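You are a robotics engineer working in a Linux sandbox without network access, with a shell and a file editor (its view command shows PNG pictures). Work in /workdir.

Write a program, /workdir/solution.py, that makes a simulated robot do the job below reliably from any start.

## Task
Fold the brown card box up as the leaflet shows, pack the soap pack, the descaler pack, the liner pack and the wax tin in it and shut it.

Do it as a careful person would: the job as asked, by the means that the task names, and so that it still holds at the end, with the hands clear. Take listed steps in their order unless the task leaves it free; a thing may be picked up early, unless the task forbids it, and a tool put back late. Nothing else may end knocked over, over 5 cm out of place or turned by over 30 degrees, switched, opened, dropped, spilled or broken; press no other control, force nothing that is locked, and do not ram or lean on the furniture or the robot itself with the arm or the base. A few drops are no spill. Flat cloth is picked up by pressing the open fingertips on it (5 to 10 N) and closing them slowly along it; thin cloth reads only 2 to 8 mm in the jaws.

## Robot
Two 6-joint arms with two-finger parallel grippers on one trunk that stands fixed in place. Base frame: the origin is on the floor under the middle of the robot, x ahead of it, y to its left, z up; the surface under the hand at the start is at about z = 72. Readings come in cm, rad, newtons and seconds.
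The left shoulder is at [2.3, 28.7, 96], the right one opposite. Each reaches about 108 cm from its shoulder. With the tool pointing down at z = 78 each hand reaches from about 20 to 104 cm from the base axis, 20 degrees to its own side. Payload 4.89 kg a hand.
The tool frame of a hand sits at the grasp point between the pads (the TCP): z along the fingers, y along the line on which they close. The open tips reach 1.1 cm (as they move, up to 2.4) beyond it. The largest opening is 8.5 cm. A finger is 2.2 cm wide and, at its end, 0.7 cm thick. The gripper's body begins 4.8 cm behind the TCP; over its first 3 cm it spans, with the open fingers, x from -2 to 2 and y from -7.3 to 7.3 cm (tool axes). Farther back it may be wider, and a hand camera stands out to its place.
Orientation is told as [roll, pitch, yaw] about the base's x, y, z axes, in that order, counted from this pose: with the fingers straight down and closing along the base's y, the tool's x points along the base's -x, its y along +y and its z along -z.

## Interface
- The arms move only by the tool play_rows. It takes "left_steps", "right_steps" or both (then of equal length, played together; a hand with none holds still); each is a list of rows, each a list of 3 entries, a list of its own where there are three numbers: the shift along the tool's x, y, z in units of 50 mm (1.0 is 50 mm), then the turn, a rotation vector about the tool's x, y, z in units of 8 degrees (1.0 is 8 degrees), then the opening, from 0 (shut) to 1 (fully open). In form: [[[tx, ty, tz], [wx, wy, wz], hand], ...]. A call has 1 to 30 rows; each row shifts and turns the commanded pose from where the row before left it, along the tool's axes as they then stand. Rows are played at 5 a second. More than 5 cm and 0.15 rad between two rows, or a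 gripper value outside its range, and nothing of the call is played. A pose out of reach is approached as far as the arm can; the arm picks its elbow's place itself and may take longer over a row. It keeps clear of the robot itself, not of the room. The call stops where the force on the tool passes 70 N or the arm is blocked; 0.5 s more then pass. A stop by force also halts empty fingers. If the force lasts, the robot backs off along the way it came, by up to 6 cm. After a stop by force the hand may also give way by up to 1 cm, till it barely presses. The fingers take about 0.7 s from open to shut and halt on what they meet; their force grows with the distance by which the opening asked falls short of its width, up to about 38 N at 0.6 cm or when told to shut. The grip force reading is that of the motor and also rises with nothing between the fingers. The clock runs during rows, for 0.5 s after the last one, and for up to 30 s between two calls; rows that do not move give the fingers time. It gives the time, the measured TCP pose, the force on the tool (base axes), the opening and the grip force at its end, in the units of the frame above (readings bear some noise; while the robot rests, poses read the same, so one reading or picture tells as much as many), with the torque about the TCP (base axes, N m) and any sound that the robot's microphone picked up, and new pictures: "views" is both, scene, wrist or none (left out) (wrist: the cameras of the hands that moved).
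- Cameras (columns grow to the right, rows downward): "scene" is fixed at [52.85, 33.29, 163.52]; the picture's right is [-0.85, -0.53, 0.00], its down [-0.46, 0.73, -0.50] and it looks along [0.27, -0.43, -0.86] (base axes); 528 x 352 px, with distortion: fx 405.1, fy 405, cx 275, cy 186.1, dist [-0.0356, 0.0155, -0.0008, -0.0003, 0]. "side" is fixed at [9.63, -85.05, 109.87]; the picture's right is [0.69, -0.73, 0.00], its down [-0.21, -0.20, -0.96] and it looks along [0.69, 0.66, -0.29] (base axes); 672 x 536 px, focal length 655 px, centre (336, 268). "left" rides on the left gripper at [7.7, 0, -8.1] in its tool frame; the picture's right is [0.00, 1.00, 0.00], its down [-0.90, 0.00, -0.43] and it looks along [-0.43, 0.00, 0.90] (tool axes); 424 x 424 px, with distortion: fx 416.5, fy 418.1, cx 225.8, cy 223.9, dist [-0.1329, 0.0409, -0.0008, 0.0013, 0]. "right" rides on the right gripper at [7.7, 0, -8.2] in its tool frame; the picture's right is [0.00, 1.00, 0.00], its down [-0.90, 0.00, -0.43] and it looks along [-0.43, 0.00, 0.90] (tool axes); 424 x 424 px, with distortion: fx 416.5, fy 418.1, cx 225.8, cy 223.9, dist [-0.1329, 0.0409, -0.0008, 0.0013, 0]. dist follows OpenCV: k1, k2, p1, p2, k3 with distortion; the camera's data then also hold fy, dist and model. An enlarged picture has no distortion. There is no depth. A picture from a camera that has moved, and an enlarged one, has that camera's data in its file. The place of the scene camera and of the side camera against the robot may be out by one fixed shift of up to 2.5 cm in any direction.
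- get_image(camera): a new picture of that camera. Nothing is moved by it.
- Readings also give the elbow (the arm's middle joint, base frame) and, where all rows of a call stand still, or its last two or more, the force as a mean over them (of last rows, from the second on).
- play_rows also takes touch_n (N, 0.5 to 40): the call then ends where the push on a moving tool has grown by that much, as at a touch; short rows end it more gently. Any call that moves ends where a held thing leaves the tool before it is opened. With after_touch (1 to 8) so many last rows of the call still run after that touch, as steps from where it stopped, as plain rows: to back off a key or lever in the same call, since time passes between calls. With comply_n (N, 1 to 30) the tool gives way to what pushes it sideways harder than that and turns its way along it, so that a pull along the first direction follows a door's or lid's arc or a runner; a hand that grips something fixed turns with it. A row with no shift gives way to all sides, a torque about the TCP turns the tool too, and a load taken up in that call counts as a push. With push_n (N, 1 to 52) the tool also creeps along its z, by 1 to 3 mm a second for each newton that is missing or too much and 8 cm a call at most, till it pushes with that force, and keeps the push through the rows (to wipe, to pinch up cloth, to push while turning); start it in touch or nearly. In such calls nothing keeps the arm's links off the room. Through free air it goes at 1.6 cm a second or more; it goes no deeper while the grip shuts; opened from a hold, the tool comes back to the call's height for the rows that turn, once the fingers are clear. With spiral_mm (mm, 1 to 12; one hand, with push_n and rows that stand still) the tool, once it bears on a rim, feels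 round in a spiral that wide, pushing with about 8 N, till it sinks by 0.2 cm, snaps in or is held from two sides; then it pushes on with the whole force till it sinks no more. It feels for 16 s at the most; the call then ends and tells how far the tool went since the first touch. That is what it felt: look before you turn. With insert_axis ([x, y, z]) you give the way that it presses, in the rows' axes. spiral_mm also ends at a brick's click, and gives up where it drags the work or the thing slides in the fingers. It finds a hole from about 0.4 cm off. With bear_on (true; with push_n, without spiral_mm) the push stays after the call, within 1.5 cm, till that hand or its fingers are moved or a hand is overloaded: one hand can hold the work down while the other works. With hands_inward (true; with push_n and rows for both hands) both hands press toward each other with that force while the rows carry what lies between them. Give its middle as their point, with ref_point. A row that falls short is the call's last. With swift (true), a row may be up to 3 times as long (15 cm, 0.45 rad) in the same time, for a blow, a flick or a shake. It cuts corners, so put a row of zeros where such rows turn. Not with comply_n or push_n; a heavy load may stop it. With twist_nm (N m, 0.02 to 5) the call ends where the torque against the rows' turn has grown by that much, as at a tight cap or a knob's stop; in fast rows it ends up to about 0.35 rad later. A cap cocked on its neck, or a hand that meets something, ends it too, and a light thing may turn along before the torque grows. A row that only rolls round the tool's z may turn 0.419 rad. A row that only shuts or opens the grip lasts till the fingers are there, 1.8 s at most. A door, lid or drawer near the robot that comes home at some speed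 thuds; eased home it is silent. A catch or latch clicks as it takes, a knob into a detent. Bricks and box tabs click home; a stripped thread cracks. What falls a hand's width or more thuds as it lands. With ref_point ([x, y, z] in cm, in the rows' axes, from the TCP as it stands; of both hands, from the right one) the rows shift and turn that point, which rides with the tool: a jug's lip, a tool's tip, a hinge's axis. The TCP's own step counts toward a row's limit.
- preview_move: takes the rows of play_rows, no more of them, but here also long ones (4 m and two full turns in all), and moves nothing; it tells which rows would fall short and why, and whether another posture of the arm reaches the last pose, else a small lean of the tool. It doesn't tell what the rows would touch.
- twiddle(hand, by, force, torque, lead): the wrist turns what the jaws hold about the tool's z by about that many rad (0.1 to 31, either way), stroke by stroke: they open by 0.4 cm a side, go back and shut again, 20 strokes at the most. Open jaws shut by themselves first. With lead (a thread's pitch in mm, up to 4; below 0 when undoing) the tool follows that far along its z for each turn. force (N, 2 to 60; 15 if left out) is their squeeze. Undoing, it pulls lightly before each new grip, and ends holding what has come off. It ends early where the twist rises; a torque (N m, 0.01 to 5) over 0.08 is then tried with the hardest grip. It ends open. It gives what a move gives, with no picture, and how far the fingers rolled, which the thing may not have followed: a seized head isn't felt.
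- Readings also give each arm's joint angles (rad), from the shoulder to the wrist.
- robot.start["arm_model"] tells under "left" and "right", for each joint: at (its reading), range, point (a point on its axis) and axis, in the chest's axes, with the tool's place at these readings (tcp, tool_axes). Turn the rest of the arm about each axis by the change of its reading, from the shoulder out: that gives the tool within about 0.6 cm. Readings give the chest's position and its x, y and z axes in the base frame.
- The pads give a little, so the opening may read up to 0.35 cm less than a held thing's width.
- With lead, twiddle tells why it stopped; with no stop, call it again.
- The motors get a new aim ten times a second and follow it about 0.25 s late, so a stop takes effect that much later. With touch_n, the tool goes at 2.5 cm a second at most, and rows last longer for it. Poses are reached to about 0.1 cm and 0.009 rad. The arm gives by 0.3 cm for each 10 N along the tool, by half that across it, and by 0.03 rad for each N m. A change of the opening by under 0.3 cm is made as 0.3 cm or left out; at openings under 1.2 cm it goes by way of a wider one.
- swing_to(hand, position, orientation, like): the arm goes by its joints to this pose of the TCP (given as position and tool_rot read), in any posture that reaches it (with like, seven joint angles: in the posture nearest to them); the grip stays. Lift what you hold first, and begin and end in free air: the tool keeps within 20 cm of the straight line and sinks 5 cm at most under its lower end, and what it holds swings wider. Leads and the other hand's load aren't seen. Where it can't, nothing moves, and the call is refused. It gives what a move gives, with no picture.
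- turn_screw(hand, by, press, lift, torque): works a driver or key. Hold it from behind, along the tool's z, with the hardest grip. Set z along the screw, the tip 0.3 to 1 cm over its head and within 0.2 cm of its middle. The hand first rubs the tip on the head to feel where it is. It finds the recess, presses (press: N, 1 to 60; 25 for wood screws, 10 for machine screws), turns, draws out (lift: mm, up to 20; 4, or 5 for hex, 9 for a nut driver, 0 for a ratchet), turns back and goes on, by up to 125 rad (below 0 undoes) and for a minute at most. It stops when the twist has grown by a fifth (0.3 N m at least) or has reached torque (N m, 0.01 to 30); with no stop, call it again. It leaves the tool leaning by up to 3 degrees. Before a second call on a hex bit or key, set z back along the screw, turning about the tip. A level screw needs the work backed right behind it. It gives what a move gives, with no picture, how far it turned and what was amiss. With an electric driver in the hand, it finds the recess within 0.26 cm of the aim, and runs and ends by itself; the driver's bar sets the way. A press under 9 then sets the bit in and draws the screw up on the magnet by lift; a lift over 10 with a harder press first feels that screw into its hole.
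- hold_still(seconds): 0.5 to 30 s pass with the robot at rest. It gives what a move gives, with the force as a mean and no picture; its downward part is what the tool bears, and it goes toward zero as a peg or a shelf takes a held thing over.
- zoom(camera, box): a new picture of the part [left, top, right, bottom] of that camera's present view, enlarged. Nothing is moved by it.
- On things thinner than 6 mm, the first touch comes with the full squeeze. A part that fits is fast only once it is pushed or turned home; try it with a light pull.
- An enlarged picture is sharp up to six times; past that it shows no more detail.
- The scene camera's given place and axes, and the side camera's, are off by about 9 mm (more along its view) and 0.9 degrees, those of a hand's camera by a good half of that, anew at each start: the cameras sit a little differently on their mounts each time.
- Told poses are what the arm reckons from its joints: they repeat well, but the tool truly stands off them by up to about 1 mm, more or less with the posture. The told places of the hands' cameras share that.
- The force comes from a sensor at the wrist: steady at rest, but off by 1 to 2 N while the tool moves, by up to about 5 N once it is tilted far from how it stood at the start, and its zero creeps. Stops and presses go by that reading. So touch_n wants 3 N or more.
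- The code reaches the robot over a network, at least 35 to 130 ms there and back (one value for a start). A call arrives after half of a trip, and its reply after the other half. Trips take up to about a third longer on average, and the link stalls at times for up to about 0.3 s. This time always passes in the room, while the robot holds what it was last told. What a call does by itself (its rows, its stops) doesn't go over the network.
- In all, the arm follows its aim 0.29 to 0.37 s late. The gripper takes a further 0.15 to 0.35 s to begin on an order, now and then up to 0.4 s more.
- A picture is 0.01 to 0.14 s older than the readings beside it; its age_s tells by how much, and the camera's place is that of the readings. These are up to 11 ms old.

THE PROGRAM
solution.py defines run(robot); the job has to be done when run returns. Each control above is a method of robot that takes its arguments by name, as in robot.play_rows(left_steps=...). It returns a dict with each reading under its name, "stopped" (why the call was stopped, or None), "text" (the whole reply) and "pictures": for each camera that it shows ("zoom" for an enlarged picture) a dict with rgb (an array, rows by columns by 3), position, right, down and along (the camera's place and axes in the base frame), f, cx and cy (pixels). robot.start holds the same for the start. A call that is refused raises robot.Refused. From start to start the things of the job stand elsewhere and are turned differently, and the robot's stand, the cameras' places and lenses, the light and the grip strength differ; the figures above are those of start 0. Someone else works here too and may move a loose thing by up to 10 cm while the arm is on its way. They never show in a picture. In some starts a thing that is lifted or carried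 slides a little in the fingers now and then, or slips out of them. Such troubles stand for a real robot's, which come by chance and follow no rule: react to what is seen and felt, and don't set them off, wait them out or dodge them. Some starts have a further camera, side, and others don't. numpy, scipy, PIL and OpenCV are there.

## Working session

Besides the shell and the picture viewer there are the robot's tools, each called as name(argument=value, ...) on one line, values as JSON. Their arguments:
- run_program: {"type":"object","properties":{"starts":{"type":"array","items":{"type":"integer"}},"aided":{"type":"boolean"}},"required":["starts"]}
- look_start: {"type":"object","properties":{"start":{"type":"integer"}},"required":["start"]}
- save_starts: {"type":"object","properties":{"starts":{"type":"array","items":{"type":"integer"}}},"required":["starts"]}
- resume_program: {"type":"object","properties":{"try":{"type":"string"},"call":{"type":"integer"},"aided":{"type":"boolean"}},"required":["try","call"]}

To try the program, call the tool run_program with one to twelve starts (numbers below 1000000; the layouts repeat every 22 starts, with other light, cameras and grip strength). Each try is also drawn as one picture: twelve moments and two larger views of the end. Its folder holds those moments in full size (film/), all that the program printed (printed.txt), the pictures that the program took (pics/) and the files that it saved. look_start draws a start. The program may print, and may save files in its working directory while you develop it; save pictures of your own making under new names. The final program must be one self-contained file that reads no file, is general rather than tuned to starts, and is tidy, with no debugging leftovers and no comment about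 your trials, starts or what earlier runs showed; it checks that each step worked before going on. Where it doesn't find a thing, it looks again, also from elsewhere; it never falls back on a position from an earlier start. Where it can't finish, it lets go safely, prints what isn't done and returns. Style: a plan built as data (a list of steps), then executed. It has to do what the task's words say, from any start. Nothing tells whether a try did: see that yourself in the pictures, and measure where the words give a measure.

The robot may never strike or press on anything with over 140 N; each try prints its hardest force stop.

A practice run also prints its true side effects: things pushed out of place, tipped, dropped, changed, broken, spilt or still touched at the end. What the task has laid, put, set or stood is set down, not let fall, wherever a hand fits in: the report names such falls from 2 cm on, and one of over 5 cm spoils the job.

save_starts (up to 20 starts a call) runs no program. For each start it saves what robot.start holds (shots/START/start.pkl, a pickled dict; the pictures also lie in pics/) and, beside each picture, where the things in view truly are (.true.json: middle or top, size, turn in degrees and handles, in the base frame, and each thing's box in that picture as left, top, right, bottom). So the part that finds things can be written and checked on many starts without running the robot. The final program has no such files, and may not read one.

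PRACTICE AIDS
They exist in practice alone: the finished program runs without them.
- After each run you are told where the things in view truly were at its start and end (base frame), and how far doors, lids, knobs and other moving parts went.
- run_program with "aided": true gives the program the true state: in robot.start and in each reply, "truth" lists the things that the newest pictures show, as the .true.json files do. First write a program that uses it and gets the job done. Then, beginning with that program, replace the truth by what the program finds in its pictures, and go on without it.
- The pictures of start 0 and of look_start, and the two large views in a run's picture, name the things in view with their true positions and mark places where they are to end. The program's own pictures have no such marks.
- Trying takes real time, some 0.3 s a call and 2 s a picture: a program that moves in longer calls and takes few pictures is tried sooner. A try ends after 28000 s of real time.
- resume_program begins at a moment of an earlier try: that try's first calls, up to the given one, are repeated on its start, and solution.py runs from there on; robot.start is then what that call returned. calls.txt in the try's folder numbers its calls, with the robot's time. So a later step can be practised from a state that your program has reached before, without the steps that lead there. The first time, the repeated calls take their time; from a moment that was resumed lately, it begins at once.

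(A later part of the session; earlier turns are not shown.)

run_program(starts=[22,24,25,27,29,30,39,23,35,38,63,58], aided=true)

```text
start 22: the program ran to its end; ended at 890 s after 346 calls; force stops 0; side effects: none; picture: runs/049_start22/film.png
truly, at the start (base frame, cm): brown card box middle [74.9, -30.8, 72.1], turned -167.0 degrees; soap pack middle [94.6, -8.9, 73.0], turned -178.0 degrees; brown card box inside top [74.9, -31.0, 72.3], turned -167.0 degrees; descaler pack middle [78.9, 8.4, 72.9], turned -95.0 degrees; liner pack middle [63.4, 17.0, 73.0], turned 164.0 degrees; wax tin middle [91.1, 12.2, 72.9], turned -28.0 degrees; brown card box right side middle [64.1, -33.3, 72.1], turned to 0.0 degrees (shut 90.0, open 0.0); lift rod middle [73.4, 34.7, 82.8], turned -90.0 degrees; brown card box right back ear middle [66.5, -43.9, 72.1], turned to 0.0 degrees (shut 90.0, open 0.0); brown card box right front ear middle [61.6, -22.6, 72.1], turned to -0.0 degrees (shut 90.0, open 0.0); brown card box back wall middle [77.4, -41.4, 72.1], turned to -0.0 degrees (shut 90.0, open 0.0); brown card box front wall middle [72.5, -20.2, 72.1], turned to -0.0 degrees (shut 90.0, open 0.0); yellow tray middle [54.6, 37.0, 73.4], turned -90.0 degrees; brown card box wall top middle [71.8, -17.5, 72.1], turned to -0.0 degrees (shut 90.0, open 0.0); brown card box right lid wing middle [69.9, -54.1, 72.1], turned to 0.0 degrees (shut 90.0, open 0.0); brown card box inner wall middle [71.2, -14.8, 72.1], turned to 0.0 degrees (shut 90.0, open 0.0)
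truly, at the end (base frame, cm): brown card box middle [60.0, -22.7, 72.1], turned -179.0 degrees; soap pack middle [56.5, -19.9, 73.3], turned -88.0 degrees; brown card box inside top [60.0, -22.8, 72.3], turned -179.0 degrees; descaler pack middle [63.4, -26.0, 73.2], turned -178.0 degrees; liner pack middle [63.2, -19.9, 73.3], turned 92.0 degrees; wax tin middle [57.1, -26.9, 73.2], turned -102.0 degrees; lift rod middle [73.4, 34.7, 82.8], turned -90.0 degrees; brown card box right back ear middle [54.3, -30.9, 74.6], turned to 89.8 degrees (shut 90.0, open 0.0)
truly, parts that move: brown card box right side turns from 90 (shut) to 0 (open) degrees: 0 at the start, 0 to 159.5 on the way, 89.5 at the end; brown card box right back ear turns from 90 (shut) to 0 (open) degrees: 0 at the start, -73.3 to 172 on the way, 89.8 at the end; brown card box right front ear turns from 90 (shut) to 0 (open) degrees: -0 at the start, -73.4 to 143.9 on the way, 89.6 at the end; brown card box back wall turns from 90 (shut) to 0 (open) degrees: -0 at the start, -0.3 to 90.6 on the way, 87.6 at the end; brown card box front wall turns from 90 (shut) to 0 (open) degrees: -0 at the start, -0.1 to 91.2 on the way, 89.5 at the end; brown card box wall top turns from 90 (shut) to 0 (open) degrees: -0 at the start, -0 to 81.5 on the way, 79.7 at the end; brown card box right lid wing turns from 90 (shut) to 0 (open) degrees: 0 at the start, 0 to 172 on the way, 99.7 at the end; brown card box inner wall turns from 90 (shut) to 0 (open) degrees: 0 at the start, 0 to 147.2 on the way, 99.3 at the end
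 at [-25.3 -38.4   0.9] desc err=[ 0.1 -0.1 -0.3] at [-12.6 -37.4   0.9] soap err=[ 0.1 -0.1 -0.7] at [-24. -17.   1.] line err=[ 0.1 -0.1  0.5] at [  0.6 -49.2   1. ]
[18] bring the box to where both 
  [36] seen err=(0.12,-0.03,0.1) rs=57/53
  [47] seen err=(-0.08,-0.15,0.4)
[47] size the box up with both ha
  [50] seen err=(-0.07,-0.13,0.4)
  [56] seen err=(-0.06,-0.01,0.4)
[56] raise the right side
  [68] seen err=(0.02,0.02,0.5) rs=84/82 rbe=-35/-37 rfe=-35/-35
[68] raise the left side
  [84] seen err=(-0.02,-0.04,0.5) ls=83/81 lbe=-33/-35 lfe=-33/-35
[84] turn the back ears in
  [97] seen err=(0.04,-0.06,0.6) rbe=75/77 lbe=74/85
[97] turn the front ears in
  [109] seen err=(-0.08,0.01,0.6) rs=79/82 rfe=75/88 ls=79/81 lfe=74/82
[109] crease the inner wall
  [124] seen err=(0.01,0.01,0.5) iw=77/79
[124] raise the front wall and loc
  [145] seen err=(0.11,0.00,0.4) fw=90/93 wt=80/84 iw=99/95 rs=89/87 rfe=90/90 ls=89/88 lfe=90/90
[145] square the back ears
  [158] seen err=(0.06,0.01,-0.4) rbe=92/93 lbe=93/93
[158] fold the lid's right wing up
  [175] seen err=(0.03,-0.08,0.5) rw=100/100
[175] fold the lid's left wing up
  [193] seen err=(0.04,-0.01,0.6) lw=101/104
[193] fold the lid's flap up
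  [210] seen err=(-0.00,0.01,0.5) flap=47/47
[210] pack the wax tin
  [214] take wax  err=[0.  0.1 0. ] at [-32.3 -34.1   0.9] left tilt 0 w 5.4
  [225] seen err=(-0.00,0.00,0.5)
[225] pack the descaler pack
  [229] take desc err=[ 0.1 -0.  -0.5] at [-20.  -30.6   1. ] right tilt 0 w 4.2
  [240] seen err=(-0.03,0.02,0.6)
[240] pack the soap pack
  [244] take soap err=[ 0.1 -0.  -0.3] at [-35.3 -12.8   1. ] right tilt 20 w 4.5
  [249] located soap err=[ 0.2 -0.1 -0.5] at [-21.1   6.8   1. ]
  [253] take soap err=[ 0.1 -0.1 -0.2] at [-21.1   6.8   1. ] right tilt 0 w 4.5
  [264] seen err=(0.01,-0.00,0.6)
[264] pack the liner pack
  [268] take line err=[ 0.1 -0.   0.5] at [ -4.8 -39.6   1. ] right tilt 0 w 4.4
pack the liner pack: the box is not seen at its place
  [276] seen err=(-0.00,-0.00,0.5) lw=101/110
  [292] take line err=[ 0.2  0.2 -0.3] at [ -3.6 -15.6   1. ] left tilt 0 w 4.4
  [297] located line err=[-0.  -0.   0.1] at [ -9.9 -25.4   1. ]
  [301] take line err=[ 0.   0.1 -0. ] at [ -9.8 -25.3   1. ] left tilt 0 w 4.4
  [312] seen err=(-0.01,0.04,0.5)
[312] lift the lid
  [325] seen err=(0.07,0.03,0.4) bw=0/21
[325] shut the lid
  [345] seen err=(0.11,0.01,0.4) bw=88/89 lid=94/93 flap=86/86 lbe=90/93
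[345] take the hands away
end 346 calls 3085 s sim 890.2

start 24: the program ran to its end; ended at 967 s after 383 calls; force stops 0; side effects: none; picture: runs/049_start24/film.png
truly, at the start (base frame, cm): brown card box middle [75.0, -24.9, 72.1], turned 8.0 degrees; soap pack middle [97.0, 12.1, 73.0], turned 79.0 degrees; brown card box inside top [74.9, -24.7, 72.3], turned 8.0 degrees; descaler pack middle [80.9, 14.4, 72.9], turned 138.0 degrees; liner pack middle [97.4, -10.2, 73.0], turned -82.0 degrees; wax tin middle [91.6, 2.2, 72.9], turned -103.0 degrees; brown card box left side middle [63.9, -26.4, 72.1], turned to 0.0 degrees (shut 90.0, open 0.0); brown card box left front ear middle [65.4, -37.3, 72.1], turned to -0.0 degrees (shut 90.0, open 0.0); brown card box left back ear middle [62.5, -15.7, 72.1], turned to 0.0 degrees (shut 90.0, open 0.0); brown card box lid flap middle [70.8, 5.9, 72.1], turned to 0.0 degrees (shut 90.0, open 0.0); brown card box left lid wing middle [62.1, -4.9, 72.1], turned to 0.0 degrees (shut 90.0, open 0.0); brown card box front wall middle [76.4, -35.7, 72.1], turned to -0.0 degrees (shut 90.0, open 0.0); brown card box wall top middle [76.8, -38.5, 72.1], turned to -0.0 degrees (shut 90.0, open 0.0); brown card box lid middle [72.1, -3.9, 72.1], turned to 0.0 degrees (shut 90.0, open 0.0); brown card box back wall middle [73.5, -14.1, 72.1], turned to -0.0 degrees (shut 90.0, open 0.0); brown card box inner wall middle [77.1, -41.2, 72.1], turned to 0.0 degrees (shut 90.0, open 0.0)
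truly, at the end (base frame, cm): brown card box middle [66.8, -14.4, 72.1], turned -180.0 degrees; soap pack middle [63.6, -11.6, 73.3], turned 90.0 degrees; brown card box inside top [66.8, -14.6, 72.3], turned -180.0 degrees; descaler pack middle [69.9, -17.9, 73.2], turned -179.0 degrees; liner pack middle [69.9, -11.7, 73.3], turned 90.0 degrees; wax tin middle [63.6, -18.6, 73.2], turned 13.0 degrees
truly, parts that move: brown card box left side turns from 90 (shut) to 0 (open) degrees: 0 at the start, 0 to 157.7 on the way, 88.7 at the end; brown card box left front ear turns from 90 (shut) to 0 (open) degrees: -0 at the start, -66.3 to 142.5 on the way, 89.6 at the end; brown card box left back ear turns from 90 (shut) to 0 (open) degrees: 0 at the start, -66.2 to 172 on the way, 92.6 at the end; brown card box lid flap turns from 90 (shut) to 0 (open) degrees: 0 at the start, 0 to 103 on the way, 85.9 at the end; brown card box left lid wing turns from 90 (shut) to 0 (open) degrees: 0 at the start, 0 to 172 on the way, 100.3 at the end; brown card box front wall turns from 90 (shut) to 0 (open) degrees: -0 at the start, -0.1 to 91 on the way, 89.5 at the end; brown card box wall top turns from 90 (shut) to 0 (open) degrees: -0 at the start, -0 to 81.2 on the way, 79.4 at the end; brown card box lid turns from 90 (shut) to 0 (open) degrees: 0 at the start, -1.1 to 93.9 on the way, 93.9 at the end
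side
  [92] seen err=(-0.11,-0.15,-0.4) ls=82/80 lbe=-31/-32 lfe=-31/-32
[92] turn the back ears in
  [105] seen err=(-0.10,-0.18,-0.3) rbe=75/80 lbe=72/85
[105] turn the front ears in
  [117] seen err=(-0.19,-0.09,-0.4) rs=79/82 rfe=76/83 ls=78/80 lfe=76/86
[117] crease the inner wall
  [131] seen err=(-0.23,-0.13,-0.0) fw=4/0 iw=78/78
[131] raise the front wall and loc
  [155] seen err=(-0.13,-0.10,0.0) fw=90/91 wt=80/84 iw=99/95 rs=89/88 rfe=90/90 ls=89/88 lfe=90/90
[155] square the back ears
  [167] seen err=(-0.17,-0.10,-0.2) rbe=92/94 lbe=93/95
[167] fold the lid's right wing up
  [186] seen err=(-0.17,-0.17,-0.3) rw=100/113
[186] fold the lid's left wing up
  [202] seen err=(-0.18,-0.17,-0.4) lw=100/100
[202] fold the lid's flap up
  [219] seen err=(-0.16,-0.22,-0.4) flap=46/48
[219] pack the wax tin
  [223] take wax  err=[-0.1  0.1  0. ] at [  9.  -29.8   1. ] right tilt 0 w 5.4
pack the wax tin: stopped in row 7 (right hand): the held thing left the tool; the commanded pose is now the measured one
  [228] seen err=(-0.16,-0.25,-0.4) bw=-0/5 lid=0/-7
  [244] take wax  err=[-0.1 -0.   0. ] at [  4.6 -21.2   1. ] right tilt 0 w 5.4
  [249] located wax  err=[-0.1 -0.   0. ] at [  9.2 -25.8   0.9]
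  [253] take wax  err=[-0.1 -0.   0. ] at [  9.2 -25.8   0.9] right tilt 0 w 5.4
  [264] seen err=(-0.15,-0.24,-0.4)
[264] pack the descaler pack
  [268] take desc err=[ 0.1 -0.  -0.1] at [-14.6 -28.8   1. ] left tilt 0 w 4.2
  [280] seen err=(-0.16,-0.25,-0.4)
[280] pack the soap pack
  [284] take soap err=[ 0.   0.  -0.5] at [-30.8 -26.2   1. ] left tilt 32 w 6.8
pack the soap pack: stopped in row 5 (left hand): the held thing left the tool; the commanded pose is now the measured one
  [289] seen err=(-0.15,-0.23,-0.4)
  [305] take soap err=[0.  0.  0.5] at [-30.8 -26.1   1. ] left tilt 32 w 6.8
  [310] located soap err=[-0.  -0.2  0.1] at [-18.8 -21.4   1. ]
  [314] take soap err=[-0.  -0.1 -0.1] at [-18.7 -21.3   1. ] left tilt 0 w 4.5
  [325] seen err=(-0.16,-0.23,-0.4)
[325] pack the liner pack
  [329] take line err=[-0.2 -0.1  0. ] at [-31.   -4.2   1. ] right tilt 20 w 7.0
  [334] located line err=[-0.1 -0.  -0. ] at [-22.7   2.5   1. ]
  [338] take line err=[ 0.  -0.1 -0.1] at [-22.6   2.5   1. ] right tilt 0 w 4.4
  [349] seen err=(-0.13,-0.23,-0.5)
[349] lift the lid
  [362] seen err=(-0.16,-0.17,0.1) bw=0/26
[362] shut the lid
  [382] seen err=(-0.14,-0.04,0.3) bw=88/87 lid=94/88 flap=86/86
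[382] take the hands away
end 383 calls 3270 s sim 966.9

start 25: the program ran to its end; ended at 910 s after 353 calls; force stops 1, the hardest at 70 N; side effects: none; picture: runs/049_start25/film.png
truly, at the start (base frame, cm): brown card box middle [77.5, -35.2, 72.1], turned 77.0 degrees; soap pack middle [62.6, -4.1, 73.0], turned -155.0 degrees; brown card box inside top [77.3, -35.2, 72.3], turned 77.0 degrees; descaler pack middle [61.6, 13.8, 72.9], turned 161.0 degrees; liner pack middle [74.3, -2.6, 73.0], turned -65.0 degrees; wax tin middle [92.4, -9.7, 72.9], turned -175.0 degrees; lift rod middle [73.4, 34.7, 82.8], turned -90.0 degrees; brown card box left lid wing middle [54.2, -40.0, 72.1], turned to 0.0 degrees (shut 90.0, open 0.0); brown card box lid middle [56.9, -30.3, 72.1], turned to 0.0 degrees (shut 90.0, open 0.0); brown card box lid flap middle [47.2, -28.0, 72.1], turned to 0.0 degrees (shut 90.0, open 0.0); rod stand middle [73.3, 34.5, 75.0], turned -90.0 degrees; brown card box left back ear middle [64.4, -43.5, 72.1], turned to 0.0 degrees (shut 90.0, open 0.0); brown card box back wall middle [66.9, -32.7, 72.1], turned to -0.0 degrees (shut 90.0, open 0.0); brown card box right lid wing middle [58.9, -20.4, 72.1], turned to 0.0 degrees (shut 90.0, open 0.0); brown card box right back ear middle [69.6, -21.9, 72.1], turned to 0.0 degrees (shut 90.0, open 0.0); yellow tray middle [54.6, 37.0, 73.4], turned -90.0 degrees
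truly, at the end (base frame, cm): brown card box middle [60.3, -22.5, 72.1], turned -176.0 degrees; soap pack middle [57.0, -19.9, 73.3], turned 94.0 degrees; brown card box inside top [60.3, -22.6, 72.3], turned -176.0 degrees; descaler pack middle [63.9, -25.8, 73.2], turned -177.0 degrees; liner pack middle [63.4, -19.6, 73.3], turned -87.0 degrees; wax tin middle [57.3, -26.6, 73.2], turned 94.0 degrees; lift rod middle [73.4, 34.7, 82.8], turned -90.0 degrees; yellow tray middle [54.6, 37.0, 73.4], turned -90.0 degrees; pedal lever middle [56.4, 54.0, 72.8], turned -90.0 degrees; brown card box right back ear middle [54.9, -30.9, 74.6], turned to 89.8 degrees (shut 90.0, open 0.0)
truly, parts that move: brown card box left lid wing turns from 90 (shut) to 0 (open) degrees: 0 at the start, 0 to 172 on the way, 100.1 at the end; brown card box lid turns from 90 (shut) to 0 (open) degrees: 0 at the start, -0.8 to 94.1 on the way, 94.1 at the end; brown card box lid flap turns from 90 (shut) to 0 (open) degrees: 0 at the start, 0 to 100.3 on the way, 85.5 at the end; brown card box left back ear turns from 90 (shut) to 0 (open) degrees: 0 at the start, -54.9 to 172 on the way, 89.8 at the end; brown card box back wall turns from 90 (shut) to 0 (open) degrees: -0 at the start, -0.2 to 90.6 on the way, 87.6 at the end; brown card box right lid wing turns from 90 (shut) to 0 (open) degrees: 0 at the start, 0 to 172 on the way, 99.7 at the end; brown card box right back ear turns from 90 (shut) to 0 (open) degrees: 0 at the start, -63.8 to 172 on the way, 89.8 at the end; brown card box right side turns from 90 (shut) to 0 (open) degrees: 0 at the start, 0 to 156.7 on the way, 89.5 at the end
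 tilt 0 w 4.5
  [27] located soap err=[ 0.1 -0.  -0.4] at [36.6 19.8  1. ]
  [45] seen err=(0.10,0.03,-0.4) ls=59/55
  [56] seen err=(0.03,-0.05,0.2)
[56] size the box up with both ha
  [59] seen err=(0.03,-0.06,0.2)
  [65] seen err=(0.00,0.05,0.3)
[65] raise the right side
  [83] seen err=(0.04,0.07,0.4) rs=82/81 rbe=-30/-30 rfe=-30/-30
[83] raise the left side
  [93] seen err=(0.04,0.01,0.4) ls=81/80 lbe=-31/-34 lfe=-31/-33
[93] turn the back ears in
  [105] seen err=(-0.01,0.06,0.4) rbe=74/84 lbe=74/90
[105] turn the front ears in
  [117] seen err=(-0.01,0.03,0.4) rs=78/81 rfe=73/83 ls=77/80 lfe=73/80
[117] crease the inner wall
  [132] seen err=(0.07,-0.03,0.5) iw=77/79
[132] raise the front wall and loc
  [154] seen err=(0.06,0.04,-0.3) fw=90/92 wt=80/84 iw=100/95 rs=89/87 rfe=90/90 ls=89/88 lfe=90/90
[154] square the back ears
  [167] seen err=(0.07,-0.01,-0.1) rbe=92/95 lbe=93/95
[167] fold the lid's right wing up
  [184] seen err=(-0.03,-0.03,-0.3) rw=100/103
[184] fold the lid's left wing up
  [202] seen err=(0.04,0.01,-0.3) lw=100/100
[202] fold the lid's flap up
  [217] seen err=(0.02,-0.07,-0.2) flap=48/48
[217] pack the wax tin
  [221] take wax  err=[ 0.1 -0.1  0. ] at [-33.3 -10.7   0.9] right tilt 20 w 5.4
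  [226] located wax  err=[0.2 0.1 0. ] at [-15.3 -34.5   0.9]
  [230] take wax  err=[0.2 0.1 0. ] at [-15.3 -34.5   1. ] right tilt 0 w 5.4
  [242] seen err=(0.05,-0.07,-0.3)
[242] pack the descaler pack
  [246] take desc err=[ 0.  -0.   0.1] at [ -4.1 -36.2   1. ] right tilt 0 w 4.2
pack the descaler pack: stopped in row 9 (right hand): the force on the tool passed its limit at 70 N (the readings are from after the stop); the commanded pose is now the measured one
  [252] seen err=(0.05,-0.07,-0.2)
  [268] take desc err=[ 0.1 -0.1 -0.6] at [  0.6 -22.5   1. ] left tilt 0 w 4.2
  [273] located desc err=[-0.  -0.   0.7] at [  9.3 -26.2   0.9]
  [277] take desc err=[-0.1 -0.   0.3] at [  9.3 -26.2   1. ] left tilt 0 w 4.2
  [289] seen err=(0.04,-0.07,-0.2)
[289] pack the soap pack
  [293] take soap err=[ 0.   0.1 -0.3] at [ -8.7 -27.    1. ] left tilt 0 w 4.5
  [304] seen err=(0.07,-0.06,-0.3)
[304] pack the liner pack
  [308] take line err=[-0.  -0.  -0.2] at [-15.6 -18.9   1. ] left tilt 0 w 4.4
  [319] seen err=(0.05,-0.09,-0.2)
[319] lift the lid
  [332] seen err=(-0.00,-0.10,-0.2) bw=0/21
[332] shut the lid
  [352] seen err=(0.06,0.03,-0.4) bw=88/89 lid=94/93 flap=86/86 lbe=90/95
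[352] take the hands away
end 353 calls 3258 s sim 909.9

start 27: the program ran to its end; ended at 807 s after 305 calls; force stops 0; side effects: none; picture: runs/049_start27/film.png
truly, at the start (base frame, cm): brown card box middle [74.7, -9.5, 72.1], turned 164.0 degrees; soap pack middle [77.5, 20.5, 73.0], turned -8.0 degrees; brown card box inside top [74.7, -9.6, 72.3], turned 164.0 degrees; descaler pack middle [76.7, 40.3, 72.9], turned 112.0 degrees; liner pack middle [92.8, 26.4, 73.0], turned -61.0 degrees; wax tin middle [63.1, 17.7, 72.9], turned -90.0 degrees; lift rod middle [73.5, 54.7, 82.8], turned -90.0 degrees; rod stand middle [73.3, 54.5, 75.0], turned -90.0 degrees; brown card box right back ear middle [61.1, -16.9, 72.1], turned to 0.0 degrees (shut 90.0, open 0.0); brown card box right lid wing middle [59.2, -27.5, 72.1], turned to 0.0 degrees (shut 90.0, open 0.0); yellow tray middle [54.6, 57.0, 73.4], turned -90.0 degrees; brown card box right side middle [64.0, -6.5, 72.1], turned to 0.0 degrees (shut 90.0, open 0.0); pedal pad middle [69.8, 64.5, 72.5], turned -90.0 degrees; brown card box back wall middle [71.8, -20.0, 72.1], turned to -0.0 degrees (shut 90.0, open 0.0); brown card box lid middle [69.0, -29.9, 72.1], turned to 0.0 degrees (shut 90.0, open 0.0); hinge bracket middle [77.6, 64.6, 74.0], turned -90.0 degrees
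truly, at the end (base frame, cm): brown card box middle [57.5, -4.1, 72.1], turned -180.0 degrees; soap pack middle [54.2, -1.2, 73.3], turned -90.0 degrees; brown card box inside top [57.5, -4.3, 72.3], turned -180.0 degrees; descaler pack middle [60.6, -7.8, 73.2], turned 0.0 degrees; liner pack middle [60.4, -1.4, 73.3], turned -90.0 degrees; wax tin middle [54.2, -8.2, 73.2], turned 160.0 degrees; lift rod middle [73.5, 54.7, 82.8], turned -90.0 degrees; yellow tray middle [54.6, 57.0, 73.4], turned -90.0 degrees
truly, parts that move: brown card box right back ear turns from 90 (shut) to 0 (open) degrees: 0 at the start, -71.5 to 172 on the way, 91.9 at the end; brown card box right lid wing turns from 90 (shut) to 0 (open) degrees: 0 at the start, 0 to 172 on the way, 99.7 at the end; brown card box right side turns from 90 (shut) to 0 (open) degrees: 0 at the start, 0 to 158.9 on the way, 89.5 at the end; brown card box back wall turns from 90 (shut) to 0 (open) degrees: -0 at the start, -0.9 to 90.6 on the way, 87.8 at the end; brown card box lid turns from 90 (shut) to 0 (open) degrees: 0 at the start, -1 to 93.9 on the way, 93.9 at the end; brown card box front wall turns from 90 (shut) to 0 (open) degrees: -0 at the start, -0.1 to 91.1 on the way, 89.5 at the end; brown card box right front ear turns from 90 (shut) to 0 (open) degrees: -0 at the start, -71.5 to 143.8 on the way, 89.6 at the end; brown card box wall top turns from 90 (shut) to 0 (open) degrees: -0 at the start, -0 to 80.7 on the way, 79 at the end
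[0] find the box and the four th
  [18] survey err=(-0.06,-0.24,0.3)
  home [55.4 -4. ] edge 39.7 wax  err=[ 0.  -0.3  0. ] at [ 18.5 -23.3   0.9] desc err=[-0.1 -0.3  0.6] at [ 11.5 -48.7   0.9] soap err=[-0.1 -0.2  0.3] at [  5.4 -29.9   1. ] line err=[-0.  -0.3 -0.2] at [ -7.7 -39.7   1. ]
[18] bring the box to where both 
  [22] take wax  err=[0.1 0.  0. ] at [ 18.5 -23.1   0.9] left tilt 0 w 5.4
  [27] located wax  err=[ 0.1 -0.2  0. ] at [ 15.9 -27.5   0.9]
  [43] seen err=(-0.09,-0.26,-0.4) rs=56/55
  [54] seen err=(-0.08,-0.14,-0.2)
[54] size the box up with both ha
  [57] seen err=(-0.10,-0.18,-0.1)
  [63] seen err=(0.03,-0.20,-0.3)
[63] raise the right side
  [74] seen err=(-0.04,-0.22,-0.2) rs=83/83 rbe=-34/-37 rfe=-34/-35
[74] raise the left side
  [90] seen err=(-0.04,-0.19,-0.3) ls=82/80 lbe=-31/-31 lfe=-31/-32
[90] turn the back ears in
  [102] seen err=(-0.02,-0.21,-0.2) rbe=74/85 lbe=73/86
[102] turn the front ears in
  [114] seen err=(-0.00,-0.21,-0.2) rs=79/83 rfe=75/83 ls=78/80 lfe=75/89
[114] crease the inner wall
  [128] seen err=(-0.15,-0.24,0.4) fw=6/0 iw=79/83
[128] raise the front wall and loc
  [150] seen err=(-0.04,-0.28,0.2) fw=90/94 wt=79/84 iw=100/95 rs=89/89 rfe=90/90 ls=89/87 lfe=90/90
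[150] square the back ears
  [162] seen err=(-0.08,-0.21,-0.3) rbe=92/95 lbe=93/95
[162] fold the lid's right wing up
  [178] seen err=(-0.10,-0.29,-0.3) rw=100/103
[178] fold the lid's left wing up
  [194] seen err=(-0.10,-0.29,-0.3) lw=101/99
[194] fold the lid's flap up
  [210] seen err=(-0.19,-0.27,-0.3) flap=46/44
[210] pack the wax tin
  [214] take wax  err=[ 0.2 -0.   0. ] at [-10.2 -25.1   0.9] left tilt 0 w 5.4
  [225] seen err=(-0.14,-0.27,-0.4)
[225] pack the descaler pack
  [230] take desc err=[-0.1  0.1  0.1] at [-20.2 -44.3   1. ] left tilt 0 w 4.2
  [241] seen err=(-0.18,-0.24,-0.3)
[241] pack the soap pack
  [245] take soap err=[ 0.1 -0.  -0. ] at [-20.9 -24.5   1. ] left tilt 0 w 4.5
  [256] seen err=(-0.16,-0.24,-0.3)
[256] pack the liner pack
  [260] take line err=[-0.  -0.2 -0. ] at [-36.3 -30.2   1. ] left tilt 0 w 4.4
  [271] seen err=(-0.14,-0.27,-0.3)
[271] lift the lid
  [284] seen err=(0.02,-0.31,-0.6) bw=0/18
[284] shut the lid
  [304] seen err=(-0.13,-0.19,-0.1) bw=88/88 lid=94/93 flap=86/86
[304] take the hands away
end 305 calls 2877 s sim 807.4

start 29: the program ran to its end; ended at 846 s after 320 calls; force stops 0; side effects: none; picture: runs/049_start29/film.png
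truly, at the start (base frame, cm): brown card box middle [74.9, -20.8, 72.1], turned -165.0 degrees; soap pack middle [87.9, 10.9, 73.0], turned -12.0 degrees; brown card box inside top [74.9, -21.0, 72.3], turned -165.0 degrees; descaler pack middle [76.8, 19.5, 72.9], turned -178.0 degrees; liner pack middle [100.6, 3.0, 73.0], turned 65.0 degrees; wax tin middle [104.9, -18.5, 72.9], turned -113.0 degrees; brown card box right side middle [64.1, -23.6, 72.1], turned to 0.0 degrees (shut 90.0, open 0.0); brown card box right front ear middle [61.3, -13.0, 72.1], turned to -0.0 degrees (shut 90.0, open 0.0); brown card box right back ear middle [66.9, -34.1, 72.1], turned to 0.0 degrees (shut 90.0, open 0.0); brown card box front wall middle [72.1, -10.3, 72.1], turned to -0.0 degrees (shut 90.0, open 0.0); brown card box wall top middle [71.4, -7.6, 72.1], turned to -0.0 degrees (shut 90.0, open 0.0); brown card box back wall middle [77.6, -31.3, 72.1], turned to -0.0 degrees (shut 90.0, open 0.0); brown card box inner wall middle [70.7, -4.9, 72.1], turned to 0.0 degrees (shut 90.0, open 0.0); brown card box right lid wing middle [70.6, -44.2, 72.1], turned to 0.0 degrees (shut 90.0, open 0.0); brown card box left side middle [85.6, -18.0, 72.1], turned to 0.0 degrees (shut 90.0, open 0.0); brown card box lid middle [80.3, -41.3, 72.1], turned to 0.0 degrees (shut 90.0, open 0.0)
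truly, at the end (base frame, cm): brown card box middle [72.3, -10.2, 72.1], turned -179.0 degrees; soap pack middle [69.2, -7.4, 73.3], turned -89.0 degrees; brown card box inside top [72.3, -10.4, 72.3], turned -179.0 degrees; descaler pack middle [75.5, -13.7, 73.2], turned -179.0 degrees; liner pack middle [75.6, -7.4, 73.3], turned 91.0 degrees; wax tin middle [69.5, -14.2, 73.2], turned -150.0 degrees
truly, parts that move: brown card box right side turns from 90 (shut) to 0 (open) degrees: 0 at the start, 0 to 158.9 on the way, 89.5 at the end; brown card box right front ear turns from 90 (shut) to 0 (open) degrees: -0 at the start, -70.1 to 141.5 on the way, 89.6 at the end; brown card box right back ear turns from 90 (shut) to 0 (open) degrees: 0 at the start, -70 to 172 on the way, 90.9 at the end; brown card box front wall turns from 90 (shut) to 0 (open) degrees: -0 at the start, -0.1 to 91.5 on the way, 89.5 at the end; brown card box wall top turns from 90 (shut) to 0 (open) degrees: -0 at the start, -0.1 to 80.5 on the way, 80.2 at the end; brown card box back wall turns from 90 (shut) to 0 (open) degrees: -0 at the start, -0.2 to 90.6 on the way, 87.9 at the end; brown card box inner wall turns from 90 (shut) to 0 (open) degrees: 0 at the start, 0 to 148.3 on the way, 98.8 at the end; brown card box right lid wing turns from 90 (shut) to 0 (open) degrees: 0 at the start, 0 to 172 on the way, 98.5 at the end
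[0] find the box and the four th
  [18] survey err=(-0.05,-0.04,-0.2)
  home [ 70.4 -10. ] edge 54.7 wax  err=[ 0.2 -0.1  0. ] at [-29.7   5.4   0.9] desc err=[ 0.1 -0.1 -0.1] at [-12.2 -38.5   0.9] soap err=[0.  0.  0.8] at [-20.7 -27.4   1. ] line err=[ 0.1  0.  -0.9] at [-31.  -16.5   1. ]
[18] bring the box to where both 
  [36] seen err=(0.05,-0.09,0.0) rs=57/55
  [47] seen err=(0.05,-0.02,-0.2)
[47] size the box up with both ha
  [50] seen err=(0.09,-0.00,-0.2)
  [56] seen err=(0.05,-0.06,-0.2)
[56] raise the right side
  [67] seen err=(0.03,-0.05,-0.1) rs=81/80 rbe=-33/-35 rfe=-33/-34
[67] raise the left side
  [83] seen err=(0.02,-0.07,0.0) ls=82/81 lbe=-31/-32 lfe=-31/-31
[83] turn the back ears in
  [95] seen err=(0.03,-0.15,0.0) rbe=73/79 lbe=73/82
[95] turn the front ears in
  [107] seen err=(0.04,-0.04,0.0) rs=78/80 rfe=74/80 ls=78/81 lfe=74/80
[107] crease the inner wall
  [122] seen err=(0.02,-0.04,0.5) iw=77/81
[122] raise the front wall and loc
  [144] seen err=(0.09,-0.06,0.2) fw=90/91 wt=80/84 iw=99/95 rs=89/88 rfe=90/90 ls=89/88 lfe=90/90
[144] square the back ears
  [157] seen err=(0.00,-0.16,0.0) rbe=92/93 lbe=93/95
[157] fold the lid's right wing up
  [174] seen err=(0.01,-0.14,-0.1) rw=100/99
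[174] fold the lid's left wing up
  [190] seen err=(0.05,-0.10,-0.1) lw=100/99
[190] fold the lid's flap up
  [207] seen err=(0.04,-0.22,-0.1) flap=47/47
[207] pack the wax tin
  [211] take wax  err=[ 0.  -0.1  0. ] at [-32.7   8.6   1. ] right tilt 32 w 5.4
  [216] located wax  err=[0.1 0.1 0. ] at [-15.3 -31.2   0.9]
  [220] take wax  err=[0.3 0.  0. ] at [-15.3 -31.    1. ] left tilt 0 w 5.4
  [231] seen err=(0.03,-0.23,-0.1)
[231] pack the descaler pack
  [235] take desc err=[ 0.3 -0.  -0.3] at [ -5.2 -29.8   1. ] left tilt 0 w 4.2
  [247] seen err=(0.03,-0.21,-0.1)
[247] pack the soap pack
  [251] take soap err=[ 0.2  0.1 -0.6] at [-16.2 -20.9   1. ] left tilt 0 w 4.5
  [262] seen err=(0.03,-0.21,-0.1)
[262] pack the liner pack
  [266] take line err=[ 0.3 -0.1 -0.6] at [-28.8 -12.8   1. ] left tilt 32 w 7.0
  [271] located line err=[ 0.2 -0.2 -0.1] at [-15.  -21.1   1. ]
  [275] take line err=[ 0.1 -0.3 -0.3] at [-14.9 -21.1   1. ] left tilt 0 w 4.4
  [286] seen err=(0.07,-0.25,-0.1)
[286] lift the lid
  [299] seen err=(-0.03,-0.19,-0.2) bw=0/18
[299] shut the lid
  [319] seen err=(0.01,-0.08,-0.2) bw=88/87 lid=94/88 flap=86/86
[319] take the hands away
end 320 calls 3019 s sim 845.5

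start 30: the program ran to its end; ended at 861 s after 319 calls; force stops 0; side effects: none; picture: runs/049_start30/film.png
truly, at the start (base frame, cm): brown card box middle [75.0, -21.6, 72.1], turned -171.0 degrees; soap pack middle [87.3, 7.9, 73.0], turned -122.0 degrees; brown card box inside top [75.1, -21.8, 72.3], turned -171.0 degrees; descaler pack middle [77.4, 29.6, 72.9], turned 102.0 degrees; liner pack middle [87.9, 18.8, 73.0], turned -6.0 degrees; wax tin middle [98.9, 3.3, 72.9], turned 4.0 degrees; brown card box right front ear middle [62.4, -12.5, 72.1], turned to -0.0 degrees (shut 90.0, open 0.0); brown card box right side middle [64.1, -23.4, 72.1], turned to 0.0 degrees (shut 90.0, open 0.0); brown card box right back ear middle [65.8, -34.1, 72.1], turned to 0.0 degrees (shut 90.0, open 0.0); brown card box front wall middle [73.4, -10.9, 72.1], turned to -0.0 degrees (shut 90.0, open 0.0); brown card box wall top middle [72.9, -8.1, 72.1], turned to -0.0 degrees (shut 90.0, open 0.0); brown card box inner wall middle [72.5, -5.4, 72.1], turned to 0.0 degrees (shut 90.0, open 0.0); brown card box back wall middle [76.7, -32.4, 72.1], turned to 0.0 degrees (shut 90.0, open 0.0); pedal lever middle [66.4, 64.0, 72.8], turned -90.0 degrees; brown card box right lid wing middle [68.4, -44.5, 72.1], turned to 0.0 degrees (shut 90.0, open 0.0); brown card box left front ear middle [84.3, -9.1, 72.1], turned to -0.0 degrees (shut 90.0, open 0.0)
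truly, at the end (base frame, cm): brown card box middle [67.6, -16.7, 72.1], turned 179.0 degrees; soap pack middle [64.3, -13.8, 73.3], turned 90.0 degrees; brown card box inside top [67.6, -16.9, 72.3], turned 179.0 degrees; descaler pack middle [70.9, -20.3, 73.2], turned -1.0 degrees; liner pack middle [71.0, -14.0, 73.3], turned -91.0 degrees; wax tin middle [64.7, -20.7, 73.2], turned -51.0 degrees
truly, parts that move: brown card box right front ear turns from 90 (shut) to 0 (open) degrees: -0 at the start, -56.6 to 142.7 on the way, 89.6 at the end; brown card box right side turns from 90 (shut) to 0 (open) degrees: 0 at the start, 0 to 155.1 on the way, 89.5 at the end; brown card box right back ear turns from 90 (shut) to 0 (open) degrees: 0 at the start, -56.6 to 172 on the way, 89.8 at the end; brown card box front wall turns from 90 (shut) to 0 (open) degrees: -0 at the start, -0.1 to 91.6 on the way, 89.5 at the end; brown card box wall top turns from 90 (shut) to 0 (open) degrees: -0 at the start, -0 to 80.9 on the way, 79.2 at the end; brown card box inner wall turns from 90 (shut) to 0 (open) degrees: 0 at the start, 0 to 146.5 on the way, 99.8 at the end; brown card box back wall turns from 90 (shut) to 0 (open) degrees: 0 at the start, -0.9 to 90.6 on the way, 87.6 at the end; brown card box right lid wing turns from 90 (shut) to 0 (open) degrees: 0 at the start, 0 to 172 on the way, 99.4 at the end
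[0] find the box and the four th
  [18] survey err=(-0.06,-0.04,-0.0)
  home [ 65.4 -16. ] edge 49.7 wax  err=[0.1 0.1 0. ] at [-27.6 -20.9   0.9] desc err=[ 0.  -0.   0.2] at [-10.4 -50.2   0.9] soap err=[-0.1  0.1 -0.1] at [-16.8 -27.2   1. ] line err=[ 0.1  0.1 -0.5] at [-19.1 -37.9   1. ]
[18] bring the box to where both 
  [37] seen err=(-0.15,-0.06,0.3) rs=56/54
  [48] seen err=(-0.22,-0.11,0.1)
[48] size the box up with both ha
  [51] seen err=(-0.20,-0.13,0.1)
  [57] seen err=(-0.27,-0.04,0.2)
[57] raise the right side
  [68] seen err=(-0.21,-0.06,0.3) rs=81/79 rbe=-30/-30 rfe=-30/-30
[68] raise the left side
  [84] seen err=(-0.16,-0.06,0.3) ls=84/82 lbe=-34/-35 lfe=-34/-36
[84] turn the back ears in
  [97] seen err=(-0.20,-0.09,0.3) rbe=76/79 lbe=73/83
[97] turn the front ears in
  [109] seen err=(-0.21,-0.11,0.3) rs=76/79 rfe=74/80 ls=80/82 lfe=74/77
[109] crease the inner wall
  [124] seen err=(-0.19,-0.10,0.5) iw=77/80
[124] raise the front wall and loc
  [147] seen err=(-0.19,-0.07,0.5) fw=90/91 wt=79/84 iw=100/95 rs=89/87 rfe=90/90 ls=89/88 lfe=90/90
[147] square the back ears
  [160] seen err=(-0.13,-0.10,-0.3) rbe=93/93 lbe=93/95
[160] fold the lid's right wing up
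  [178] seen err=(-0.27,-0.08,-0.3) rw=100/112
[178] fold the lid's left wing up
  [194] seen err=(-0.25,-0.10,-0.3) lw=101/99
[194] fold the lid's flap up
  [210] seen err=(-0.19,-0.21,-0.4) flap=47/49
[210] pack the wax tin
  [214] take wax  err=[ 0.1 -0.2  0. ] at [-32.  -19.7   0.9] left tilt 32 w 5.4
  [219] located wax  err=[ 0.  -0.2  0. ] at [-12.1 -27.8   0.9]
  [223] take wax  err=[ 0.2 -0.1  0. ] at [-12.1 -27.6   1. ] left tilt 0 w 5.4
  [234] seen err=(-0.21,-0.22,-0.4)
[234] pack the descaler pack
  [239] take desc err=[-0.1  0.1  0.2] at [-10.9 -46.3   1. ] left tilt 0 w 4.2
  [251] seen err=(-0.20,-0.24,-0.4)
[251] pack the soap pack
  [255] located soap err=[-0.1 -0.2 -0.2] at [-20.5 -24.5   1. ]
  [259] take soap err=[-0.2 -0.2 -0.2] at [-20.6 -24.5   1. ] left tilt 0 w 4.5
  [270] seen err=(-0.24,-0.22,-0.3)
[270] pack the liner pack
  [274] take line err=[ 0.1 -0.1  0.4] at [-21.2 -35.3   1. ] left tilt 0 w 4.4
  [285] seen err=(-0.20,-0.24,-0.4)
[285] lift the lid
  [298] seen err=(-0.29,-0.23,-0.1) bw=-0/19
[298] shut the lid
  [318] seen err=(-0.12,-0.00,0.7) bw=88/86 lid=94/88 flap=86/86 rbe=90/93 lbe=90/95
[318] take the hands away
end 319 calls 2980 s sim 860.9

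start 39: the program ran to its end; ended at 875 s after 333 calls; force stops 0; side effects: none; picture: runs/049_start39/film.png
truly, at the start (base frame, cm): brown card box middle [82.7, -30.2, 72.1], turned 86.0 degrees; soap pack middle [94.8, -3.5, 73.0], turned 86.0 degrees; brown card box inside top [82.5, -30.2, 72.3], turned 86.0 degrees; descaler pack middle [75.8, -10.2, 72.9], turned -101.0 degrees; liner pack middle [86.4, -3.4, 73.0], turned -74.0 degrees; wax tin middle [78.6, -1.1, 72.9], turned -89.0 degrees; brown card box left lid wing middle [60.5, -38.8, 72.1], turned to 0.0 degrees (shut 90.0, open 0.0); yellow tray middle [64.6, 27.0, 73.4], turned -90.0 degrees; brown card box left back ear middle [71.1, -40.5, 72.1], turned to 0.0 degrees (shut 90.0, open 0.0); brown card box lid middle [61.5, -28.8, 72.1], turned to 0.0 degrees (shut 90.0, open 0.0); lift rod middle [83.4, 24.7, 82.8], turned -90.0 degrees; brown card box back wall middle [71.8, -29.5, 72.1], turned to -0.0 degrees (shut 90.0, open 0.0); brown card box lid flap middle [51.6, -28.1, 72.1], turned to 0.0 degrees (shut 90.0, open 0.0); brown card box left side middle [81.9, -41.3, 72.1], turned to 0.0 degrees (shut 90.0, open 0.0); rod stand middle [83.3, 24.5, 75.0], turned -90.0 degrees; brown card box right lid wing middle [61.9, -18.7, 72.1], turned to 0.0 degrees (shut 90.0, open 0.0)
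truly, at the end (base frame, cm): brown card box middle [68.6, -14.7, 72.1], turned -175.0 degrees; soap pack middle [65.3, -12.1, 73.3], turned 95.0 degrees; brown card box inside top [68.6, -14.9, 72.3], turned -175.0 degrees; descaler pack middle [72.2, -17.8, 73.2], turned -176.0 degrees; liner pack middle [71.6, -11.8, 73.3], turned -85.0 degrees; wax tin middle [65.9, -19.2, 73.2], turned 2.0 degrees
truly, parts that move: brown card box left lid wing turns from 90 (shut) to 0 (open) degrees: 0 at the start, 0 to 172 on the way, 100.1 at the end; brown card box left back ear turns from 90 (shut) to 0 (open) degrees: 0 at the start, -40.8 to 172 on the way, 89.8 at the end; brown card box lid turns from 90 (shut) to 0 (open) degrees: 0 at the start, -0.9 to 94.2 on the way, 94.2 at the end; brown card box back wall turns from 90 (shut) to 0 (open) degrees: -0 at the start, -0.6 to 90.6 on the way, 87.6 at the end; brown card box lid flap turns from 90 (shut) to 0 (open) degrees: 0 at the start, 0 to 100.2 on the way, 85.6 at the end; brown card box left side turns from 90 (shut) to 0 (open) degrees: 0 at the start, 0 to 150.7 on the way, 89.5 at the end; brown card box right lid wing turns from 90 (shut) to 0 (open) degrees: 0 at the start, 0 to 172 on the way, 99.7 at the end; brown card box right back ear turns from 90 (shut) to 0 (open) degrees: 0 at the start, -70.8 to 172 on the way, 89.8 at the end
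] survey err=(0.08,0.11,0.1)
  home [ 66.4 -14. ] edge 50.7 wax  err=[0.3 0.2 0. ] at [28.6  6.1  0.9] desc err=[0.2 0.1 0.1] at [19.4  8.3  0.9] soap err=[ 0.2  0.1 -1. ] at [ 27.3 -10.2   1. ] line err=[0.3 0.1 0.6] at [26.9 -1.8  1. ]
[18] bring the box to where both 
  [22] take wax  err=[0.2 0.1 0. ] at [28.6  6.1  0.9] right tilt 0 w 5.4
  [27] located wax  err=[0.3 0.2 0. ] at [36.8  4.5  0.9]
  [31] take desc err=[0.1 0.1 0.2] at [19.4  8.3  1. ] right tilt 0 w 4.2
  [36] located desc err=[0.2 0.1 0. ] at [-24.3  -9.7   0.9]
  [54] seen err=(0.06,0.09,0.2) ls=60/56
  [65] seen err=(0.07,0.09,0.2)
[65] size the box up with both ha
  [68] seen err=(0.07,0.11,0.3)
  [74] seen err=(0.05,0.14,0.3)
[74] raise the right side
  [91] seen err=(0.03,0.11,0.4) rs=83/82 rbe=-33/-35 rfe=-33/-34
[91] raise the left side
  [101] seen err=(0.13,0.10,0.4) ls=78/78 lbe=-22/-24 lfe=-22/-22
[101] turn the back ears in
  [114] seen err=(0.04,0.08,0.5) rbe=75/79 lbe=74/83
[114] turn the front ears in
  [126] seen err=(0.04,0.10,0.5) rs=80/82 rfe=74/79 ls=76/78 lfe=76/80
[126] crease the inner wall
  [143] seen err=(0.13,0.08,-0.2) iw=77/79
[143] raise the front wall and loc
  [166] seen err=(0.08,0.07,-0.3) fw=90/91 wt=81/84 iw=98/95 rs=89/87 rfe=90/90 ls=89/88 lfe=90/90
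[166] square the back ears
  [179] seen err=(0.09,0.02,0.3) rbe=92/95 lbe=93/95
[179] fold the lid's right wing up
  [196] seen err=(0.10,0.06,0.3) rw=100/101
[196] fold the lid's left wing up
  [214] seen err=(0.04,0.01,0.3) lw=100/101
[214] fold the lid's flap up
  [230] seen err=(0.07,0.07,0.3) flap=48/49
[230] pack the wax tin
  [234] take wax  err=[0.2 0.1 0. ] at [-14.  -20.6   1. ] right tilt 0 w 5.4
  [245] seen err=(0.06,0.06,0.3)
[245] pack the descaler pack
  [249] take desc err=[ 0.1 -0.   0.2] at [-19.3  41.7   1. ] right tilt 0 w 4.2
  [260] seen err=(0.06,0.06,0.4)
[260] pack the soap pack
  [264] take soap err=[ 0.1 -0.1 -0.5] at [-27.2  -9.4   1. ] right tilt 20 w 6.8
  [269] located soap err=[ 0.1  0.1 -0.1] at [-18.2 -20.4   1. ]
  [273] take soap err=[-0.1  0.  -0.3] at [-18.2 -20.4   1. ] left tilt 0 w 4.5
  [284] seen err=(0.07,0.05,0.3)
[284] pack the liner pack
  [288] take line err=[-0.1  0.1  0.4] at [-18.9  -9.9   1. ] right tilt 0 w 4.4
  [299] seen err=(0.09,0.04,0.3)
[299] lift the lid
  [312] seen err=(0.15,0.03,0.3) bw=0/17
[312] shut the lid
  [332] seen err=(0.09,0.15,-0.3) bw=88/87 lid=94/93 flap=86/86 lbe=90/95
[332] take the hands away
end 333 calls 3107 s sim 874.6

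start 23: the program ran to its end; ended at 878 s after 338 calls; force stops 0; side effects: none; picture: runs/049_start23/film.png
truly, at the start (base frame, cm): brown card box middle [87.0, -21.6, 72.1], turned 165.0 degrees; soap pack middle [87.3, 23.4, 73.0], turned -46.0 degrees; brown card box inside top [87.0, -21.8, 72.3], turned 165.0 degrees; descaler pack middle [72.5, 2.0, 72.9], turned -104.0 degrees; liner pack middle [91.1, 10.1, 73.0], turned 64.0 degrees; wax tin middle [63.6, 8.2, 72.9], turned -126.0 degrees; lift rod middle [83.5, 44.7, 82.8], turned -90.0 degrees; rod stand middle [83.3, 44.5, 75.0], turned -90.0 degrees; yellow tray middle [64.6, 47.0, 73.4], turned -90.0 degrees; brown card box right back ear middle [73.5, -29.1, 72.1], turned to 0.0 degrees (shut 90.0, open 0.0); brown card box right side middle [76.3, -18.7, 72.1], turned to 0.0 degrees (shut 90.0, open 0.0); pedal pad middle [79.8, 54.5, 72.5], turned -90.0 degrees; brown card box right lid wing middle [71.6, -39.7, 72.1], turned to 0.0 degrees (shut 90.0, open 0.0); brown card box right front ear middle [79.2, -8.1, 72.1], turned to -0.0 degrees (shut 90.0, open 0.0); hinge bracket middle [87.6, 54.6, 74.0], turned -90.0 degrees; pedal lever middle [66.4, 64.0, 72.8], turned -90.0 degrees
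truly, at the end (base frame, cm): brown card box middle [67.4, -16.8, 72.1], turned -178.0 degrees; soap pack middle [64.1, -14.0, 73.3], turned -87.0 degrees; brown card box inside top [67.4, -17.0, 72.3], turned -178.0 degrees; descaler pack middle [70.7, -19.8, 73.2], turned 3.0 degrees; liner pack middle [70.7, -13.9, 73.3], turned -88.0 degrees; wax tin middle [64.7, -20.9, 73.2], turned 151.0 degrees
truly, parts that move: brown card box right back ear turns from 90 (shut) to 0 (open) degrees: 0 at the start, -61.5 to 172 on the way, 89.5 at the end; brown card box right side turns from 90 (shut) to 0 (open) degrees: 0 at the start, 0 to 156 on the way, 89.6 at the end; brown card box right lid wing turns from 90 (shut) to 0 (open) degrees: 0 at the start, 0 to 172 on the way, 98.2 at the end; brown card box right front ear turns from 90 (shut) to 0 (open) degrees: -0 at the start, -61.5 to 140.5 on the way, 89.6 at the end; brown card box front wall turns from 90 (shut) to 0 (open) degrees: -0 at the start, -0.1 to 92.4 on the way, 89.5 at the end; brown card box wall top turns from 90 (shut) to 0 (open) degrees: -0 at the start, -0 to 80.5 on the way, 78.8 at the end; brown card box back wall turns from 90 (shut) to 0 (open) degrees: -0 at the start, -0.6 to 90.6 on the way, 88.1 at the end; brown card box inner wall turns from 90 (shut) to 0 (open) degrees: 0 at the start, 0 to 145.6 on the way, 100.2 at the end
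30.4 -22.5   0.9] desc err=[0.1 0.1 0.6] at [ 20.2 -18.8   0.9] soap err=[ 0.   0.2 -0.4] at [ 11.6 -43.4   1. ] line err=[ 0.1  0.3 -1.1] at [  4.4 -31.6   1. ]
[18] bring the box to where both 
  [22] take wax  err=[-0.  -0.1  0. ] at [ 30.4 -22.5   0.9] left tilt 0 w 5.4
  [27] located wax  err=[0.1 0.  0. ] at [ 32.8 -28.9   0.9]
  [31] take desc err=[-0.1 -0.1 -0.6] at [ 20.1 -18.9   1. ] left tilt 0 w 4.2
  [36] located desc err=[ 0.1  0.  -0.3] at [ 15.4 -25.4   0.9]
  [43] seen err=(0.00,0.16,0.6)
  [58] seen err=(-0.06,0.15,-0.2) ls=59/59
  [69] seen err=(0.12,0.01,-0.5)
[69] size the box up with both ha
  [72] seen err=(0.10,0.03,-0.5)
  [78] seen err=(-0.05,-0.04,-0.2)
[78] raise the right side
  [98] seen err=(-0.07,-0.02,-0.2) rs=81/81 rbe=-28/-29 rfe=-28/-29
[98] raise the left side
  [108] seen err=(-0.08,-0.02,-0.2) ls=81/79 lbe=-30/-31 lfe=-30/-31
[108] turn the back ears in
  [121] seen err=(-0.04,-0.06,-0.2) rbe=74/78 lbe=72/79
[121] turn the front ears in
  [133] seen err=(-0.03,0.04,-0.2) rs=79/81 rfe=73/80 ls=77/79 lfe=73/79
[133] crease the inner wall
  [148] seen err=(-0.04,0.03,-0.0) iw=76/80
[148] raise the front wall and loc
  [171] seen err=(-0.02,0.05,0.0) fw=90/91 wt=79/84 iw=100/95 rs=89/88 rfe=90/90 ls=89/88 lfe=90/90
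[171] square the back ears
  [184] seen err=(-0.07,-0.01,-0.4) rbe=92/95 lbe=93/95
[184] fold the lid's right wing up
  [201] seen err=(-0.02,-0.02,0.5) rw=100/99
[201] fold the lid's left wing up
  [218] seen err=(0.03,-0.02,0.5) lw=100/100
[218] fold the lid's flap up
  [234] seen err=(0.07,-0.20,0.5) flap=48/53
[234] pack the wax tin
  [238] take wax  err=[ 0.1 -0.1  0. ] at [  2.8 -32.1   0.9] left tilt 0 w 5.4
  [249] seen err=(-0.12,0.05,0.9)
[249] pack the descaler pack
  [253] take desc err=[ 0.1 -0.1 -0.1] at [-13.1 -23.1   1. ] left tilt 0 w 4.2
  [265] seen err=(0.05,-0.19,0.6)
[265] pack the soap pack
  [269] take soap err=[ 0.1 -0.1 -0.1] at [-21.8 -39.4   1. ] left tilt 0 w 4.5
  [280] seen err=(0.07,-0.22,0.5)
[280] pack the liner pack
  [285] take line err=[ 0. -0.  0.] at [-25.1 -26.    1. ] left tilt 20 w 4.4
  [290] located line err=[ 0.1 -0.1  0.1] at [-21.  -27.2   1. ]
  [294] take line err=[ 0.1 -0.   0.4] at [-21.  -27.2   1. ] left tilt 0 w 4.4
  [305] seen err=(-0.11,0.07,1.0)
[305] lift the lid
  [318] seen err=(-0.08,-0.21,0.5) bw=0/19
[318] shut the lid
  [337] seen err=(-0.14,0.06,0.8) bw=88/87 lid=94/93 flap=86/86 rbe=90/95
[337] take the hands away
end 338 calls 3119 s sim 877.6

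start 35: the program ran to its end; ended at 863 s after 326 calls; force stops 0; side effects: none; picture: runs/049_start35/film.png
truly, at the start (base frame, cm): brown card box middle [78.9, -20.0, 72.1], turned -143.0 degrees; soap pack middle [92.4, 16.0, 73.0], turned 167.0 degrees; brown card box inside top [79.0, -20.1, 72.3], turned -143.0 degrees; descaler pack middle [87.7, 5.0, 72.9], turned 143.0 degrees; liner pack middle [73.8, 8.2, 73.0], turned 138.0 degrees; wax tin middle [101.8, 5.8, 72.9], turned 20.0 degrees; brown card box right front ear middle [63.4, -18.0, 72.1], turned to -0.0 degrees (shut 90.0, open 0.0); brown card box right side middle [70.1, -26.7, 72.1], turned to 0.0 degrees (shut 90.0, open 0.0); brown card box right back ear middle [76.7, -35.3, 72.1], turned to 0.0 degrees (shut 90.0, open 0.0); brown card box front wall middle [72.3, -11.3, 72.1], turned to -0.0 degrees (shut 90.0, open 0.0); brown card box wall top middle [70.6, -9.1, 72.1], turned to -0.0 degrees (shut 90.0, open 0.0); brown card box inner wall middle [68.9, -6.9, 72.1], turned to 0.0 degrees (shut 90.0, open 0.0); brown card box back wall middle [85.5, -28.6, 72.1], turned to -0.0 degrees (shut 90.0, open 0.0); yellow tray middle [64.6, 42.0, 73.4], turned -90.0 degrees; lift rod middle [83.4, 39.7, 82.8], turned -90.0 degrees; brown card box right lid wing middle [84.0, -43.2, 72.1], turned to 0.0 degrees (shut 90.0, open 0.0)
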